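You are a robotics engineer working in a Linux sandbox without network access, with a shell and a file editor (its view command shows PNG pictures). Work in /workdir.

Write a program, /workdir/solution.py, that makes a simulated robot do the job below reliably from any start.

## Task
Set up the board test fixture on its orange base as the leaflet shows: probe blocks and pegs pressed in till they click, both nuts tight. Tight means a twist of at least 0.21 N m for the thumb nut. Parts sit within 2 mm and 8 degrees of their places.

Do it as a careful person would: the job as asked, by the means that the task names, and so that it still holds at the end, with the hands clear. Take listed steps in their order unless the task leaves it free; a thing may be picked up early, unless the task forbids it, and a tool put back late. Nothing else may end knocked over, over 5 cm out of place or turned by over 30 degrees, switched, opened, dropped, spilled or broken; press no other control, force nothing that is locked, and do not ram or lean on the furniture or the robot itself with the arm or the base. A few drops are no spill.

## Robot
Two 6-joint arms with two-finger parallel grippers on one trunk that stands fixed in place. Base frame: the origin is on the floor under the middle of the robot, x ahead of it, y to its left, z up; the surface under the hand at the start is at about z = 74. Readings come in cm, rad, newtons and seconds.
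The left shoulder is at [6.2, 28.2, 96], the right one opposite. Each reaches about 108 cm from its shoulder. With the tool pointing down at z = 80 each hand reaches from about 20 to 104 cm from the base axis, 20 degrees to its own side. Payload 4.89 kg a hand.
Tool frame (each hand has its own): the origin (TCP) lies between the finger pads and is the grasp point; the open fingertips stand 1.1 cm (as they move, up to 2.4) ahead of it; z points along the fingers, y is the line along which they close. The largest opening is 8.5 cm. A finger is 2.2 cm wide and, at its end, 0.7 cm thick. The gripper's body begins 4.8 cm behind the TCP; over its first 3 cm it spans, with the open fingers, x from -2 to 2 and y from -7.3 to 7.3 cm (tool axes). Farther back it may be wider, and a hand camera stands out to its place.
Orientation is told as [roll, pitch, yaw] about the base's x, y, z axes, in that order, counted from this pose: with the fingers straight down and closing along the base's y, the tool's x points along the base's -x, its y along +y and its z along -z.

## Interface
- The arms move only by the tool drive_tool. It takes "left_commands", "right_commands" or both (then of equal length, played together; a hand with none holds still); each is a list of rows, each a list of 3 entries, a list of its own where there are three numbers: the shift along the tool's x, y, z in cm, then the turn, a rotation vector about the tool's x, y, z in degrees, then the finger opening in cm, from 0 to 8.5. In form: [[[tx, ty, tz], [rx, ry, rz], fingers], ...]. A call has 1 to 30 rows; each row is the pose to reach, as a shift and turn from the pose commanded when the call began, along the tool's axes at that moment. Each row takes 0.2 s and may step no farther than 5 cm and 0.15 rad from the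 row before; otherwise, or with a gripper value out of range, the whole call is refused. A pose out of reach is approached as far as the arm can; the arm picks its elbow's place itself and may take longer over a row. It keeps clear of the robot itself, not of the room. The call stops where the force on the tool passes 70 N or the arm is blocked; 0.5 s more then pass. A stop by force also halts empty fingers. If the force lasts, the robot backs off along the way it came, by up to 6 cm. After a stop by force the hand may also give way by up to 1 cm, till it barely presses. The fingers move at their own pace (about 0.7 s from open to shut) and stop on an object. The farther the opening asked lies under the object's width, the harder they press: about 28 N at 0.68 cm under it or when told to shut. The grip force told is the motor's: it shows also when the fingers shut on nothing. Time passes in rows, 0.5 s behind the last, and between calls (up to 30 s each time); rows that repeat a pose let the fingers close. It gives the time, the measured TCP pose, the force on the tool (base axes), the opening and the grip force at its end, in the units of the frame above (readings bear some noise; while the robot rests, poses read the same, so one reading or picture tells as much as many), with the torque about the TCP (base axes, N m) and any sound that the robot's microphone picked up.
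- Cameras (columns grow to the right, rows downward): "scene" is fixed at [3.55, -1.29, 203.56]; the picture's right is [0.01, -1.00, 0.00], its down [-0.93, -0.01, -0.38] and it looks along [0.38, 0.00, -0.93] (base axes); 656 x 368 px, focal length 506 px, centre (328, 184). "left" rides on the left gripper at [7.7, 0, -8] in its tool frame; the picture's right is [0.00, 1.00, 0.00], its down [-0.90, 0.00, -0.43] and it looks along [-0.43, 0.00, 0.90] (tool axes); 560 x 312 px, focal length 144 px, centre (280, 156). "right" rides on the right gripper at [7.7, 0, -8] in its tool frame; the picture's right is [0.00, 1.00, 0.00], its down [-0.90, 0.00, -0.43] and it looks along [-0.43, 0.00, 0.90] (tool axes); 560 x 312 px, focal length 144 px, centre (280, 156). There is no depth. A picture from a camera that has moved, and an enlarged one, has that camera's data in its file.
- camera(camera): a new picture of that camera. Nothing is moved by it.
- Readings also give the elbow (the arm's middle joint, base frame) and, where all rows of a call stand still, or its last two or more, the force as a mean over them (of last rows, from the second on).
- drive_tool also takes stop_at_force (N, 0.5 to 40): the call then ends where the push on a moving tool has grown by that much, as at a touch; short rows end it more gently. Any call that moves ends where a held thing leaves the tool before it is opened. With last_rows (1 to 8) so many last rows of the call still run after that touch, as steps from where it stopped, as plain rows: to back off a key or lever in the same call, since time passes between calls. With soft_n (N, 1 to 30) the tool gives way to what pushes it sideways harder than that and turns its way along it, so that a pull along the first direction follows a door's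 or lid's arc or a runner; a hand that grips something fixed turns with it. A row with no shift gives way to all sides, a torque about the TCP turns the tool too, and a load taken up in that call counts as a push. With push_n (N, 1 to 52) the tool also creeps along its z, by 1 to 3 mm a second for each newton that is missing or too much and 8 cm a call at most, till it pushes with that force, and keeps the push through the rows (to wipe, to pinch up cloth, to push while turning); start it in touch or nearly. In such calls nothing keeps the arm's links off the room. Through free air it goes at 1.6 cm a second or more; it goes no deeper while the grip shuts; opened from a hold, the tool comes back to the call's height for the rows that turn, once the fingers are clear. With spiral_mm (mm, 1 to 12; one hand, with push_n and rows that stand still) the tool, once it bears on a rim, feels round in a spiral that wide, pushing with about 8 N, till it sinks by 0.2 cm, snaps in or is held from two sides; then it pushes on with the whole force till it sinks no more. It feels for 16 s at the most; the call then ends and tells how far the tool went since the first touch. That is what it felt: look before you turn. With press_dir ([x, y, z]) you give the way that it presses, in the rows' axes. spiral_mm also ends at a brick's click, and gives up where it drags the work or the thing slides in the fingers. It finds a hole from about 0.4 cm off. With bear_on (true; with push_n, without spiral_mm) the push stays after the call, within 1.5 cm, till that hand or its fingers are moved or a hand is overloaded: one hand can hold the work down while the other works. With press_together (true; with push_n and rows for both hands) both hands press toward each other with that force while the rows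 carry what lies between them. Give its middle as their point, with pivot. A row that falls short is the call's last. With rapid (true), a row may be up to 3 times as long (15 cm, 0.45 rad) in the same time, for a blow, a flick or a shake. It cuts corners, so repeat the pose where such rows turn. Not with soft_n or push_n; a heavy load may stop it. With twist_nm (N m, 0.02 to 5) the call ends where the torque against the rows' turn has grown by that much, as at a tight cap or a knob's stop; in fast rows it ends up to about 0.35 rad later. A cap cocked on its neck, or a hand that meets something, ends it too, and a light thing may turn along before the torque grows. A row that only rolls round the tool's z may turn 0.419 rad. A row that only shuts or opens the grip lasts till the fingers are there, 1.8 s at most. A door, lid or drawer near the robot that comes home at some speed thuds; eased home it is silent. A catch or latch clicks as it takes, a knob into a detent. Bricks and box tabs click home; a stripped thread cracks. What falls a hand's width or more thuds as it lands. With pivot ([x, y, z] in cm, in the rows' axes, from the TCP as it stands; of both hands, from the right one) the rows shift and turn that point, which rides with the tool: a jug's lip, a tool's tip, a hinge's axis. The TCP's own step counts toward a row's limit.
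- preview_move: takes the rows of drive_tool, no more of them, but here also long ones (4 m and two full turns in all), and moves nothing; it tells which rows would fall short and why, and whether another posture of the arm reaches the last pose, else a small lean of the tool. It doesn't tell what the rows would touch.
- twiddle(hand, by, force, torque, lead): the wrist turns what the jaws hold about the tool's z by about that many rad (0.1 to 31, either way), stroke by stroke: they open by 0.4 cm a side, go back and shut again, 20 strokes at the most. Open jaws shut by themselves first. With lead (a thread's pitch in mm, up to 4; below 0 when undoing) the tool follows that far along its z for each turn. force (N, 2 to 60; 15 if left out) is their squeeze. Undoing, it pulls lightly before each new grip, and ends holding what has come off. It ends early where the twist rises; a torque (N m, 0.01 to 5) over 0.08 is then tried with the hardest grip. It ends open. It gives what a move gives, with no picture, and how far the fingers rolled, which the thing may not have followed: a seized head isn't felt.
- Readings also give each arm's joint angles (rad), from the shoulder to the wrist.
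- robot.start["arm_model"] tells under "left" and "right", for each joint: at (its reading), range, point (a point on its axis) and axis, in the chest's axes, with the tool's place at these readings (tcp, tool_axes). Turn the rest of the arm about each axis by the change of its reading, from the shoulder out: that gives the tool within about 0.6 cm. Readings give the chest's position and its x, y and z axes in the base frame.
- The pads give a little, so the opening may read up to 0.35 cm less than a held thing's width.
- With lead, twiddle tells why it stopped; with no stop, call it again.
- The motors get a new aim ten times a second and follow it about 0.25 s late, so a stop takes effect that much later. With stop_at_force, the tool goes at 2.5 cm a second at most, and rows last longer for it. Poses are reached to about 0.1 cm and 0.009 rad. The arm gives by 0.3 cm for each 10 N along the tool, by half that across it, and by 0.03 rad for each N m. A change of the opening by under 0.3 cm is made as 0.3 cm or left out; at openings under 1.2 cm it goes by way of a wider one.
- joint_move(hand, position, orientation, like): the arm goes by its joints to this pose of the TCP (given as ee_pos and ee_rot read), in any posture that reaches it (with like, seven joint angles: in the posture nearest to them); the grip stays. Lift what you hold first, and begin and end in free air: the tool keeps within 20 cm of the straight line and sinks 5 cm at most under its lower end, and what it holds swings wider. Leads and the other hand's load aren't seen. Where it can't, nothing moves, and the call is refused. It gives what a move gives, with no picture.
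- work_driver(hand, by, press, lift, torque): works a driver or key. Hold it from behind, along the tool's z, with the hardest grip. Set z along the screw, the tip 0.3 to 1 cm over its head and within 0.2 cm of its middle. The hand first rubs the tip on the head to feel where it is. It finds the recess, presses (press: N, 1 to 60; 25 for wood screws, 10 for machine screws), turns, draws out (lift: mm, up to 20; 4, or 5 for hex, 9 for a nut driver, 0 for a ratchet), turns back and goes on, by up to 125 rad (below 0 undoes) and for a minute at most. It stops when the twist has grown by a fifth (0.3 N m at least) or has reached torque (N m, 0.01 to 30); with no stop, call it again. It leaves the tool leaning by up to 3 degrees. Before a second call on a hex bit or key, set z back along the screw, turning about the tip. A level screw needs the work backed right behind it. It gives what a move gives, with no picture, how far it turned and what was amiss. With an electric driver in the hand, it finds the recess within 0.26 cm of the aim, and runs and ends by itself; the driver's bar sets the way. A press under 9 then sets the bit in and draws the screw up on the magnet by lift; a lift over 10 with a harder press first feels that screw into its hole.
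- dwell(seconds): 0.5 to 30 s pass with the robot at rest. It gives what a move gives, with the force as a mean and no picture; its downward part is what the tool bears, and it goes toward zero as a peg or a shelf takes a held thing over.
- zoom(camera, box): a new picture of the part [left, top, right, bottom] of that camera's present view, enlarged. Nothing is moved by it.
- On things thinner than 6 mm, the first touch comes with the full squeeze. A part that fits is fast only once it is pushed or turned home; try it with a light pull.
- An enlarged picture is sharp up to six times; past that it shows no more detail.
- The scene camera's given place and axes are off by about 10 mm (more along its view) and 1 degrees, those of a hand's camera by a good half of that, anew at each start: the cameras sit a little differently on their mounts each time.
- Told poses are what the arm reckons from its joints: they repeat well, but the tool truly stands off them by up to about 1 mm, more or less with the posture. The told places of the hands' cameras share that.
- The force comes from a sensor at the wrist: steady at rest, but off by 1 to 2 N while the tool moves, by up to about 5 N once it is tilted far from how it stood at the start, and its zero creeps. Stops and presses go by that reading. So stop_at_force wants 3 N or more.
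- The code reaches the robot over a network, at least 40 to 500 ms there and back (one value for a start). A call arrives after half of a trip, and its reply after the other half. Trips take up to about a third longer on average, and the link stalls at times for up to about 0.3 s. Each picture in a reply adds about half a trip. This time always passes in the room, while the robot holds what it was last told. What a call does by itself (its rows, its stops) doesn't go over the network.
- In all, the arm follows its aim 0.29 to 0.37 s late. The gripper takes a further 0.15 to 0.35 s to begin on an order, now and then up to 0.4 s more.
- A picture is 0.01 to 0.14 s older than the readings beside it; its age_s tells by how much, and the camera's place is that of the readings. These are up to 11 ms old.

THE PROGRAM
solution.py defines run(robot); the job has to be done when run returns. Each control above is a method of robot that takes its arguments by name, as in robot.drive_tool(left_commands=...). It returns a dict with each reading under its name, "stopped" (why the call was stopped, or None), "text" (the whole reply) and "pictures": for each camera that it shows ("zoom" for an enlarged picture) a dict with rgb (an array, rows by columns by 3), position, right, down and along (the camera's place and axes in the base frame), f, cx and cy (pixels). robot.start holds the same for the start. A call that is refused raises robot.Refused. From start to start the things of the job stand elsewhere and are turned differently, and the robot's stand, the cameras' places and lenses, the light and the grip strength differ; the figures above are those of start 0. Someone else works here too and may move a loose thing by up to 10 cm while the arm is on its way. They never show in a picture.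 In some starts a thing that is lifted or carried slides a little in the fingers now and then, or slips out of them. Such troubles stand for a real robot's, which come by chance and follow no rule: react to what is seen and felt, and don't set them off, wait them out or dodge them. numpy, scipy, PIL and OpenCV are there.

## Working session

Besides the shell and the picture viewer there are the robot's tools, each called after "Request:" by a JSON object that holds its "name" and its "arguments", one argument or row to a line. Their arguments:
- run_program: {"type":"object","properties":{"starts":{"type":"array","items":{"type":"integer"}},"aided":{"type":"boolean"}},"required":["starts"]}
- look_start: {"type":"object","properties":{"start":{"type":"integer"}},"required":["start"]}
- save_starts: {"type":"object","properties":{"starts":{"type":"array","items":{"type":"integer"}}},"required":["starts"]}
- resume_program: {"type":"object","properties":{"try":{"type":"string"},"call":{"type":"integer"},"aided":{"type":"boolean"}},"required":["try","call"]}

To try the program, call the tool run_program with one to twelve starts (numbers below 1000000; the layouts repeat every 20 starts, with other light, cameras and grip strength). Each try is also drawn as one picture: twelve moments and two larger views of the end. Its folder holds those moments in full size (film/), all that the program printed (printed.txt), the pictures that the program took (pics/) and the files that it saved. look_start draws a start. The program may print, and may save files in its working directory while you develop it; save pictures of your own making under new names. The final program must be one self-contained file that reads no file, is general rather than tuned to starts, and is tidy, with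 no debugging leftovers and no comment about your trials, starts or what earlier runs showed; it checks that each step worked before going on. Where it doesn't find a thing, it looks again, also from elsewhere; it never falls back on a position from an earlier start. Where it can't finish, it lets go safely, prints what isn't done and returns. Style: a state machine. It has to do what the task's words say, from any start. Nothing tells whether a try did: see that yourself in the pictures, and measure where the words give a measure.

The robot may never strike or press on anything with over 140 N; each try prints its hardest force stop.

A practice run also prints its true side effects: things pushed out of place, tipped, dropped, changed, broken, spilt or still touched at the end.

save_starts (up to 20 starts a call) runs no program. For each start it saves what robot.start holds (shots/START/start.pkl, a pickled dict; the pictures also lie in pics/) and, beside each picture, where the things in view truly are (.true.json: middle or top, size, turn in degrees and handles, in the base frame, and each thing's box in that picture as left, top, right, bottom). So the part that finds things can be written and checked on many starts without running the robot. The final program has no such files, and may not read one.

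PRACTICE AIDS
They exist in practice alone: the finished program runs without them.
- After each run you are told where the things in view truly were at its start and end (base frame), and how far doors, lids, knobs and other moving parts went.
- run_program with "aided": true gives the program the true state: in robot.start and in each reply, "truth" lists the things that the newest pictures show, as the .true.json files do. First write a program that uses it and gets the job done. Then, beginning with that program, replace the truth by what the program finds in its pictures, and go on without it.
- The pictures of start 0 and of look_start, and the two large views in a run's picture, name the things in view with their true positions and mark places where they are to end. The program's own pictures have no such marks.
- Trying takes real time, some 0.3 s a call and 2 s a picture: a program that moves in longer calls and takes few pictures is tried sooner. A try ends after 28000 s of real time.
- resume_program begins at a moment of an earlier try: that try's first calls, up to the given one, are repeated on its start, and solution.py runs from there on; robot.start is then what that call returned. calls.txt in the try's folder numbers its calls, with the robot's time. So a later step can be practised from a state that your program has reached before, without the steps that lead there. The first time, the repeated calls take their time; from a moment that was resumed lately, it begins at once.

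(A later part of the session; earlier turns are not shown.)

```bash
cd /workdir; ls; wc -l src/*.py
```

```text
ana.py
build.py
cal004.pkl
crop.py
data
data.py
dbg.py
dev.py
drops.sh
e1.py
e2.py
e70.py
e71.py
e72.py
e73.py
e74.py
e75.py
e76.py
edit.py
explib.py
held.py
hook.py
hook_drop.py
lib.py
log.txt
meas.py
mont.py
p41.sh
p60.py
p61.py
pics
runs
sh.py
shots
show.py
solution.py
src
src_bak6
start0
story.sh
summ.sh
t1.py
t10.py
t11.py
t12.py
t13.py
t14.py
t15.py
t16.py
t17.py
t18.py
t19.py
t2.py
t20.py
t21.py
t22.py
t23.py
t24.py
t25.py
t26.py
t27.py
t3.py
t30.py
t31.py
t4.py
t40.py
t41.py
t42.py
t43.py
t44.py
t45.py
t46.py
t5.py
t50.py
t51.py
t52.py
t53.py
t54.py
t55.py
t56.py
t57.py
t58.py
t6.py
t60.py
t61.py
t62.py
t63.py
t64.py
t65.py
t66.py
t67.py
t68.py
t69.py
t7.py
t70.py
t71.py
t72.py
t8.py
t9.py
two.sh
v
x1.py
x10.py
x2.py
x3.py
x4.py
x5.py
x6.py
x7.py
x8.py
x9.py
   178 src/00_head.py
   205 src/10_parts.py
   213 src/20_vision.py
   257 src/30_find.py
   278 src/35_bench.py
   226 src/40_arm.py
   201 src/45_plan.py
   500 src/50_job.py
  2058 total
```

```bash
cd /workdir; cat src/00_head.py src/10_parts.py
```

```text
"""Sets up the board test fixture in the order of its leaflet.

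Lengths are in cm, angles in rad, and poses are 4 x 4 matrices in the robot's base frame.
A part's own z points up when the part stands as it does in the finished fixture.
"""
import collections
import copy
import enum
import functools
import itertools
import math

import cv2
import numpy as np
from scipy import fft
from scipy.optimize import least_squares
from scipy.spatial.transform import Rotation

# ---------------------------------------------------------------- geometry

UP = np.array([0.0, 0.0, 1.0])
FINGERS_DOWN = np.diag([-1.0, 1.0, -1.0])
PI = math.pi
rad = math.radians
norm = np.linalg.norm


def unit(v):
    v = np.asarray(v, float)
    return v / np.maximum(norm(v, axis=-1, keepdims=True), 1e-12)


def wrap(angle):
    return (angle + PI) % (2 * PI) - PI


def turn(vector):
    return cv2.Rodrigues(np.asarray(vector, float))[0]


def turn_vector(R):
    return Rotation.from_matrix(R).as_rotvec()


def turn_z(angle):
    c, s = math.cos(angle), math.sin(angle)
    return np.array([[c, -s, 0.0], [s, c, 0.0], [0.0, 0.0, 1.0]])


def turn_onto(a, b):
    """The shortest turn that takes direction a to direction b."""
    a, b = unit(a), unit(b)
    axis = np.cross(a, b)
    return turn(unit(axis) * math.atan2(norm(axis), a @ b))


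def angle_between(a, b):
    return math.acos(float(np.clip(unit(a) @ unit(b), -1, 1)))


def pose(p=(0, 0, 0), R=None):
    T = np.eye(4)
    T[:3, 3] = p
    if R is not None:
        T[:3, :3] = R
    return T


def flat(x, y, z, yaw=0.0):
    return pose((x, y, z), turn_z(yaw))


def inverse(T):
    R = T[:3, :3].T
    return pose(-R @ T[:3, 3], R)


def carry(T, points):
    return np.asarray(points, float) @ T[:3, :3].T + T[:3, 3]


def shifted(T, shift):
    return pose(T[:3, 3] + shift, T[:3, :3])


def yaw_of(T):
    return math.atan2(T[1, 0], T[0, 0])


def tilt_of(T):
    return angle_between(T[:3, 2], UP)


def heading(angle):
    return np.array([math.cos(angle), math.sin(angle), 0.0])


def gap(A, B):
    return float(norm(A[:3, 3] - B[:3, 3]))


def hand_turn(yaw, lean=(0.0, 0.0)):
    """Tool axes for fingers down, turned by yaw and then leant about a level rotation vector."""
    return turn((lean[0], lean[1], 0.0)) @ turn_z(yaw) @ FINGERS_DOWN


def yaw_and_lean(R):
    lean = turn_onto(-UP, R[:, 2])
    return yaw_of(lean.T @ R @ FINGERS_DOWN), turn_vector(lean)[:2]


class Solid:
    """A box, or a cylinder along its z, given by its middle and half sizes."""

    def __init__(self, T, half, is_round=False):
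        self.T, self.half, self.is_round = T, np.array(half, float), is_round
        self.reach = float(norm(self.half))

    def moved(self, T):
        return Solid(T @ self.T, self.half, self.is_round)

    def corners(self):
        return carry(self.T, np.array(list(itertools.product((-1, 1), repeat=3))) * self.half)

    def distance(self, points):
        q = (points - self.T[:3, 3]) @ self.T[:3, :3]
        if self.is_round:
            d = np.stack([np.hypot(q[..., 0], q[..., 1]) - self.half[0], np.abs(q[..., 2]) - self.half[2]], -1)
        else:
            d = np.abs(q) - self.half
        return norm(np.maximum(d, 0), axis=-1) + np.minimum(d.max(-1), 0)

    def hides(self, points, eye, shrink=0.03):
        """Which points lie behind this solid as seen from the eye."""
        R, half = self.T[:3, :3], self.half - shrink
        o = (eye - self.T[:3, 3]) @ R
        d = (points - eye) @ R
        d = np.where(np.abs(d) < 1e-9, 1e-9, d)
        a, b = (-half - o) / d, (half - o) / d
        enter, leave = np.minimum(a, b).max(1), np.maximum(a, b).min(1)
        if self.is_round:
            aa, bb = (d[:, :2] ** 2).sum(1), d[:, :2] @ o[:2]
            root = bb ** 2 - aa * (o[:2] @ o[:2] - half[0] ** 2)
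            span = np.sqrt(np.maximum(root, 0))
            enter, leave = np.maximum(enter, (-bb - span) / aa), np.minimum(leave, (-bb + span) / aa)
        return (enter < leave) & (enter < 1) & (leave > 0)


def box(x, y, half_x, half_y, z0, z1):
    return Solid(pose((x, y, (z0 + z1) / 2)), (half_x, half_y, (z1 - z0) / 2))


def rod(x, y, radius, z0, z1):
    return Solid(pose((x, y, (z0 + z1) / 2)), (radius, radius, (z1 - z0) / 2), True)


def moved(solids, T):
    return [s.moved(T) for s in solids]


def clearance(balls, solids, limit=5.0):
    """The least distance from balls (rows of x, y, z, radius) to solids, at most the limit."""
    centres, radii = balls[:, :3], balls[:, 3]
    low, high = (centres - radii[:, None]).min(0), (centres + radii[:, None]).max(0)
    least = limit
    for solid in solids:
        middle = solid.T[:3, 3]
        if norm(middle - np.clip(middle, low, high)) - solid.reach < least:
            least = min(least, float((solid.distance(centres) - radii).min()))
    return least


def carry_balls(T, balls):
    return np.c_[carry(T, balls[:, :3]), balls[:, 3]]


def lowest(T, balls):
    return float((carry(T, balls[:, :3])[:, 2] - balls[:, 3]).min())

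# ---------------------------------------------------------------- the parts' shapes

def ring(x, y, radius, z, count=20):
    a = np.arange(count) * 2 * PI / count
    return np.c_[x + radius * np.cos(a), y + radius * np.sin(a), 0 * a + z, -np.sin(a), np.cos(a), 0 * a]


def line(a, b, step=0.3):
    a, b = np.array(a, float), np.array(b, float)
    count = max(3, round(norm(b - a) / step))
    s = (np.arange(count)[:, None] + 1) / (count + 1)
    return np.c_[a + s * (b - a), np.tile(unit(b - a), (count, 1))]


def frame(x, y, half_x, half_y, z, step=0.3):
    corners = [(x + i * half_x, y + j * half_y, z) for i, j in ((1, 1), (-1, 1), (-1, -1), (1, -1))]
    return np.vstack([line(corners[k - 1], corners[k], step) for k in range(4)])


class Shape:
    """Solids for clearance and hiding; edges (point and tangent) and round flanks for fitting."""

    def __init__(self, solids, edges, flanks=()):
        self.solids, self.edges, self.flanks = solids, np.vstack(edges), flanks
        self.corners = np.vstack([solid.corners() for solid in solids])
        self.middle = (self.corners.min(0) + self.corners.max(0)) / 2

    def outline(self, eye):
        """The edges that show to an eye given in the shape's own frame."""
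        edges = [self.edges]
        away, bearing = math.hypot(eye[0], eye[1]), math.atan2(eye[1], eye[0])
        for radius, z0, z1 in self.flanks:
            if away > 2 * radius:
                for side in (-1, 1):
                    x, y, _ = radius * heading(bearing + side * math.acos(radius / away))
                    edges.append(line((x, y, z0), (x, y, z1), 0.2)[:, :] * [1, 1, 1, side, side, side])
        edges = np.vstack(edges)
        for solid in self.solids:
            edges = edges[~solid.hides(edges[:, :3], eye)]
        return edges


def corners(x, y):
    return [(i * x, j * y) for i in (-1, 1) for j in (-1, 1)]


TABLE_Z = 74.0
BASE_HEIGHT, TRAY_HEIGHT, PLATE_HEIGHT, BRIDGE_REST = 3.2, 3.9, 0.8, 2.8
SLOTS = {"red": (-3.3, 0.8), "yellow": (-1.1, -0.8), "blue": (1.1, 0.8), "green": (3.3, -0.8)}
POST_HOLES = corners(6.0, 2.1)
STUDS = [(-9.2, 0.0), (9.2, 0.0)]
PEG_HOLES = corners(4.0, 1.6)
PADS = [((i - 3.5) * 1.36, j * 1.68) for i in range(8) for j in (-1, 0, 1) if j or abs(i - 3.5) > 1]
TRAY_ROWS = [(i - 1.5) * 4.6 for i in range(4)]
TRAY_PITCH = 4.5
STUD_TOP, POST_HEIGHT, SLEEVE_LENGTH, BRIDGE_THICK, BOARD_THICK, NUT_THICK = 8.0, 2.4, 5.2, 1.0, 0.2, 1.4

# Origins: the middle of the top face for the base, tray, plate, board, bridge, sleeve, nut and peg;
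# the middle of the shoulder that they stand on for the block and post.
BASE = Shape([box(0, 0, 11, 6, -BASE_HEIGHT, 0), box(-8.6, -4.8, 1.5, 0.9, 0, 1.8)]
             + [rod(x, y, 0.4, 0, STUD_TOP) for x, y in STUDS],
             [frame(0, 0, 11, 6, 0, 0.8)] + [frame(x, y, 0.9, 1.5, 0, 0.45) for x, y in SLOTS.values()]
             + [ring(x, y, 0.39, 0, 10) for x, y in POST_HOLES])
TRAY = Shape([box(0, 0, 9.25, 6.75, -TRAY_HEIGHT, 0)],
             [frame(0, 0, 9.25, 6.75, 0, 0.6)] + [ring(x, TRAY_PITCH, 0.36, 0, 10) for x in TRAY_ROWS])
PLATE = Shape([box(0, 0, 5.5, 6, -PLATE_HEIGHT, 0)] + [rod(2.6, y, 0.3, 0, 1.8) for y in (-3, 3)],
              [frame(0, 0, 5.5, 6, 0, 0.6)])
BLOCK = Shape([box(0, 0, 0.65, 1.2, 0.15, 1.8), box(0, 0, 0.26, 0.68, -0.85, 0.15), box(0, 0, 0.1, 0.9, 1.8, 2.4)],
              [frame(0, 0, 0.64, 1.19, 1.8, 0.15), frame(0, 0, 0.64, 1.19, 0.15, 0.3), frame(0, 0, 0.25, 0.67, -0.85, 0.2)]
              + [line((x, y, 0.15), (x, y, 1.8), 0.25) for x, y in corners(0.64, 1.19)]
              + [line((x, y, -0.85), (x, y, 0.15), 0.2) for x, y in corners(0.25, 0.67)])
POST = Shape([rod(0, 0, 0.65, 0, POST_HEIGHT), rod(0, 0, 0.3, -1.1, 0), rod(0, 0, 0.2, POST_HEIGHT, 3.3)],
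             [ring(0, 0, 0.63, POST_HEIGHT, 32), ring(0, 0, 0.64, 0, 16)],
             [(0.65, 0, POST_HEIGHT), (0.3, -0.9, 0), (0.2, POST_HEIGHT, 2.9)])
BOARD = Shape([box(0, 0, 6.8, 2.8, -BOARD_THICK, 0), box(0, 0, 1.3, 0.9, 0, 1.3), box(5.9, 0, 0.6, 0.9, 0, 0.7)],
              [frame(0, 0, 6.8, 2.8, 0, 0.6)] + [ring(x, y, 0.28, 0, 8) for x, y in PADS]
              + [ring(x, y, 0.26, 0, 8) for x, y in POST_HOLES])
SLEEVE = Shape([rod(0, 0, 0.9, -SLEEVE_LENGTH, 0)],
               [ring(0, 0, 0.9, z, 28) for z in (0, -SLEEVE_LENGTH)]
               + [ring(0, 0, 0.44, z, 16) for z in (0, -SLEEVE_LENGTH)], [(0.9, -SLEEVE_LENGTH, 0)])
BRIDGE = Shape([box(0, 0, 10.6, 2.6, -BRIDGE_THICK, 0)],
               [frame(0, 0, 10.6, 2.58, 0, 0.6)] + [ring(x, y, 0.47, 0, 16) for x, y in STUDS]
               + [ring(x, y, 0.34, 0, 12) for x, y in PEG_HOLES])
NUT = Shape([rod(0, 0, 1.4, -1.0, 0), rod(0, 0, 0.9, -NUT_THICK, -1.0)],
            [ring(0, 0, 1.39, z, 40) for z in (0, -1.0)] + [ring(0, 0, 0.45, z, 20) for z in (0, -NUT_THICK)]
            + [ring(0, 0, 0.89, -NUT_THICK, 32)], [(1.39, -1.0, 0)])
PEG = Shape([rod(0, 0, 0.7, -1.4, 0), rod(0, 0, 0.28, -5.0, -1.4)],
            [ring(0, 0, 0.68, 0, 20), ring(0, 0, 0.68, -1.4, 20), ring(0, 0, 0.26, -5.0, 12),
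             ring(0, 0, 0.27, -4.65, 12)], [(0.7, -1.4, 0), (0.28, -4.6, -1.4)])
PEG_HEAD = Shape(PEG.solids[:1], [ring(0, 0, 0.68, -0.05, 28), ring(0, 0, 0.69, -1.25, 28)], PEG.flanks[:1])


def lying(height, tilt=90):
    return pose((0, 0, height), turn((0, -rad(tilt), 0)))


def raised(height):
    return pose((0, 0, height))


def angles(span, step):
    return np.radians(np.arange(0, span, step))


class Kind:
    """A sort of thing: its shape, the ways it rests, its colours, and where the fingers take it.

    rests: a pose over the ground with the yaws worth trying, the usual one first.
    marks: a colour with points inside the thing that show it.
    grips: turns about its z, each with the width between the fingers and the half depth across them.
    grip_z: the TCP's height for a grip from above; waist: the height gripped when it lies.
    twins: poses in which it looks and works the same; flips: poses in which it only looks much the same.
    pinches: further grips for tight places when it lies: height, turn from across it, width, depth past its axis.
    """

    def __init__(self, name, shape, rests, marks, grips=(), grip_z=0.0, waist=None, twins=(), flips=(), pinches=()):
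        self.name, self.shape, self.rests, self.grips, self.pinches = name, shape, rests, grips, pinches
        self.marks = [(colour, np.array(points, float)) for colour, points in marks]
        self.grip_z, self.waist, self.twins, self.flips = grip_z, waist, [np.eye(4), *twins], flips
        self.is_round, self.is_small = shape.solids[0].is_round, shape.solids[0].reach < 4

    def rests_as(self, T):
        """Whether a thing at this pose stands upright or lies as it does on a level top."""
        return any(abs(tilt_of(T) - tilt) < 0.003 for tilt in [0.0] + [tilt_of(rest) for rest, _ in self.rests])


def all_round(width):
    return [(yaw, width, width / 2) for yaw in angles(360, 15)]


def end_for_end(length):
    return pose((0, 0, -length), turn((PI, 0, 0)))


HALF_TURN = pose(R=turn_z(PI))
BASE_KIND = Kind("base", BASE, [(raised(BASE_HEIGHT), angles(360, 3))],
                 [("orange", [(x, y, 0) for x in (-4, 0, 4, 8.6) for y in (-4.8, 4.8)]),
                  ("dark", [(-9.6, -4.8, 1), (-7.6, -4.8, 1)])])
TRAY_KIND = Kind("tray", TRAY, [(raised(TRAY_HEIGHT), angles(360, 3))],
                 [("cream", [(x, y, 0) for x in (-4.6, 0, 4.6) for y in (2.3, 5.8)])])
PLATE_KIND = Kind("plate", PLATE, [(raised(PLATE_HEIGHT), angles(360, 3))],
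                  [("slate", [(x, y, 0) for x, y in corners(4, 4.5)]), ("dark", [(2.6, -3, 0.8), (2.6, 3, 0.8)])])
BLOCK_KINDS = {colour: Kind(colour + " block", BLOCK,
                            [(raised(0.85), angles(180, 10)), (lying(0.65), angles(360, 10)),
                             (lying(1.2) @ pose(R=turn_z(PI / 2)), angles(360, 10))],
                            [(colour, [(0, y, z) for y in (-0.6, 0.6) for z in (0.5, 1.3)] + [(0, 0, -0.5)])],
                            [(k * PI / 2, *((1.3, 1.2) if k % 2 else (2.4, 0.65))) for k in range(4)], 2.75, 1.25,
                            [HALF_TURN], [end_for_end(-1.95)], [(0.78, PI / 2, 3.3, 0.5)])
               for colour in SLOTS}
POST_KIND = Kind("post", POST, [(lying(0.65), angles(360, 7.5))],
                 [("metal", [(x, y, 2.15) for x, y in corners(0.25, 0.25)])], all_round(1.3), 3.2, 1.7,
                 flips=[end_for_end(-POST_HEIGHT)], pinches=[(1.1, PI / 2, 4.4, 0.5)])
BOARD_KIND = Kind("board", BOARD, [(raised(BOARD_THICK), angles(180, 3)), (raised(2.0), angles(180, 3))],
                  [("green", [(-5.9, 0, 0), (-3.4, 0.8, 0), (2.7, -0.8, 0)]), ("white", [(5.9, 0, 0.6)])],
                  [(0, 1.8, 0), (PI, 1.8, 0)], 2.75)
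SLEEVE_KIND = Kind("sleeve", SLEEVE, [(raised(SLEEVE_LENGTH), [0]), (lying(0.9), angles(180, 7.5))],
                   [("cream", [(x, y, z) for x, y in corners(0.35, 0.35) for z in (-2, -3.5)])], all_round(1.8), -0.3, -1.1,
                   [end_for_end(SLEEVE_LENGTH)], pinches=[(-2.6, PI / 2, 5.2, 0.75), (-2.6, 0, 1.8, 0.75)])
BRIDGE_KIND = Kind("bridge", BRIDGE, [(raised(BRIDGE_REST), angles(180, 2)), (raised(BRIDGE_THICK), angles(180, 2))],
                   [("white", [(x, 0, 0) for x in (-6.5, -2, 2, 6.5)])], [(0, 5.2, 0), (PI, 5.2, 0)], 1.15,
                   twins=[HALF_TURN])
NUT_KIND = Kind("nut", NUT, [(raised(NUT_THICK), [0]), (lying(1.4), angles(360, 10)), (end_for_end(0), [0])],
                [("yellow", [(x, y, -0.5) for x, y in corners(0.65, 0.65)])],
                [(yaw, 2.8, 0.8) for yaw in angles(360, 15)], 1.2, -0.2, flips=[end_for_end(NUT_THICK)])
PEG_KIND = Kind("peg", PEG, [(lying(0.866, 83), angles(360, 7.5))],
                [("dark", [(0, 0, -0.4), (0, 0, -1.0)]), ("dark", [(0, 0, -2.2), (0, 0, -3.4)]), ("reddish", [(0, 0, -4.8)])],
                all_round(1.4), 1.25, -0.7,
                pinches=[(-2.5, PI / 2 + skew, 5.05, 0.42) for skew in (0, -0.25, 0.25)] + [(-3.1, 0, 0.56, 0.35)])
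SEATED_PEG_KIND = Kind("peg", PEG_HEAD, [], [("dark", [(x, y, -0.6) for x, y in corners(0.33, 0.33)])])


def fingertip(width):
    """How far the fingertips stand ahead of the TCP at this opening."""
    return math.sqrt(32.66 - (width / 2 - 0.55) ** 2) - 3.29


def hand_solids(width):
    """The fingers and palm in the tool frame, for telling what they hide."""
    tip, y = fingertip(width), width / 2
    solids = [box(0, 0, 2.2, 7.4, -12, -4.7)]
    for side in (-1, 1):
        solids += [box(0, side * (y + 0.35), 1.2, 0.42, tip - 3.8, tip + 0.08),
                   box(0, side * (y + 1.0), 1.2, 0.45, tip - 3.8, tip - 0.55),
                   box(0, side * (y + 2.0), 2.0, 2.1, -5.0, tip - 3.5)]
    return solids


@functools.lru_cache(None)
def hand_balls(width):
    """The whole hand with its camera as balls in the tool frame, for clearance."""
    tip, y = fingertip(width), width / 2
    half = [(x, y + dy, tip, 0.0) for x in (-1.1, -0.55, 0, 0.55, 1.1) for dy in (0, 0.65)]
    half += [(x, y + 0.33, tip - dz, 0.35) for x in (-0.8, 0, 0.8) for dz in (0.35, 0.9, 1.5, 2.1, 2.8, 3.5)]
    half += [(x, y + 0.95, tip - dz, 0.42) for x in (-0.7, 0, 0.7) for dz in (1.1, 1.7, 2.3, 2.9, 3.5)]
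    for s in np.linspace(0, 1, 5):
        half += [(x, (y + 2.1) * (1 - s) + 5.9 * s, (tip - 5.0) * (1 - s) + (tip - 9.6) * s, 1.05)
                 for x in (-0.6, 0.6)]
        half += [(x, (y + 0.75) * (1 - s) + 1.4 * s, (tip - 4.5) * (1 - s) - 7.5 * s, 0.85) for x in (-1.2, 0, 1.2)]
    half += [(0, 1.2, -6.9, 2.2), (0, 3.0, -9.0, 2.0), (-4.0, 0.7, -9.2, 1.8), (-4.0, 0.7, -11.0, 1.8)]
    half += [(x, 0.7, z, 1.15) for x, z in ((8.3, -9.1), (7.4, -9.7), (8.9, -10.5), (7.9, -11.0))]
    half = np.array(half)
    body = [(0, 0, z, 4.0) for z in (-11.5, -14.5, -17.5, -21.0)] + [(5.5, 0, -11.0, 1.2)]
    return np.vstack([half, half * [1, -1, 1, 1], body])
```

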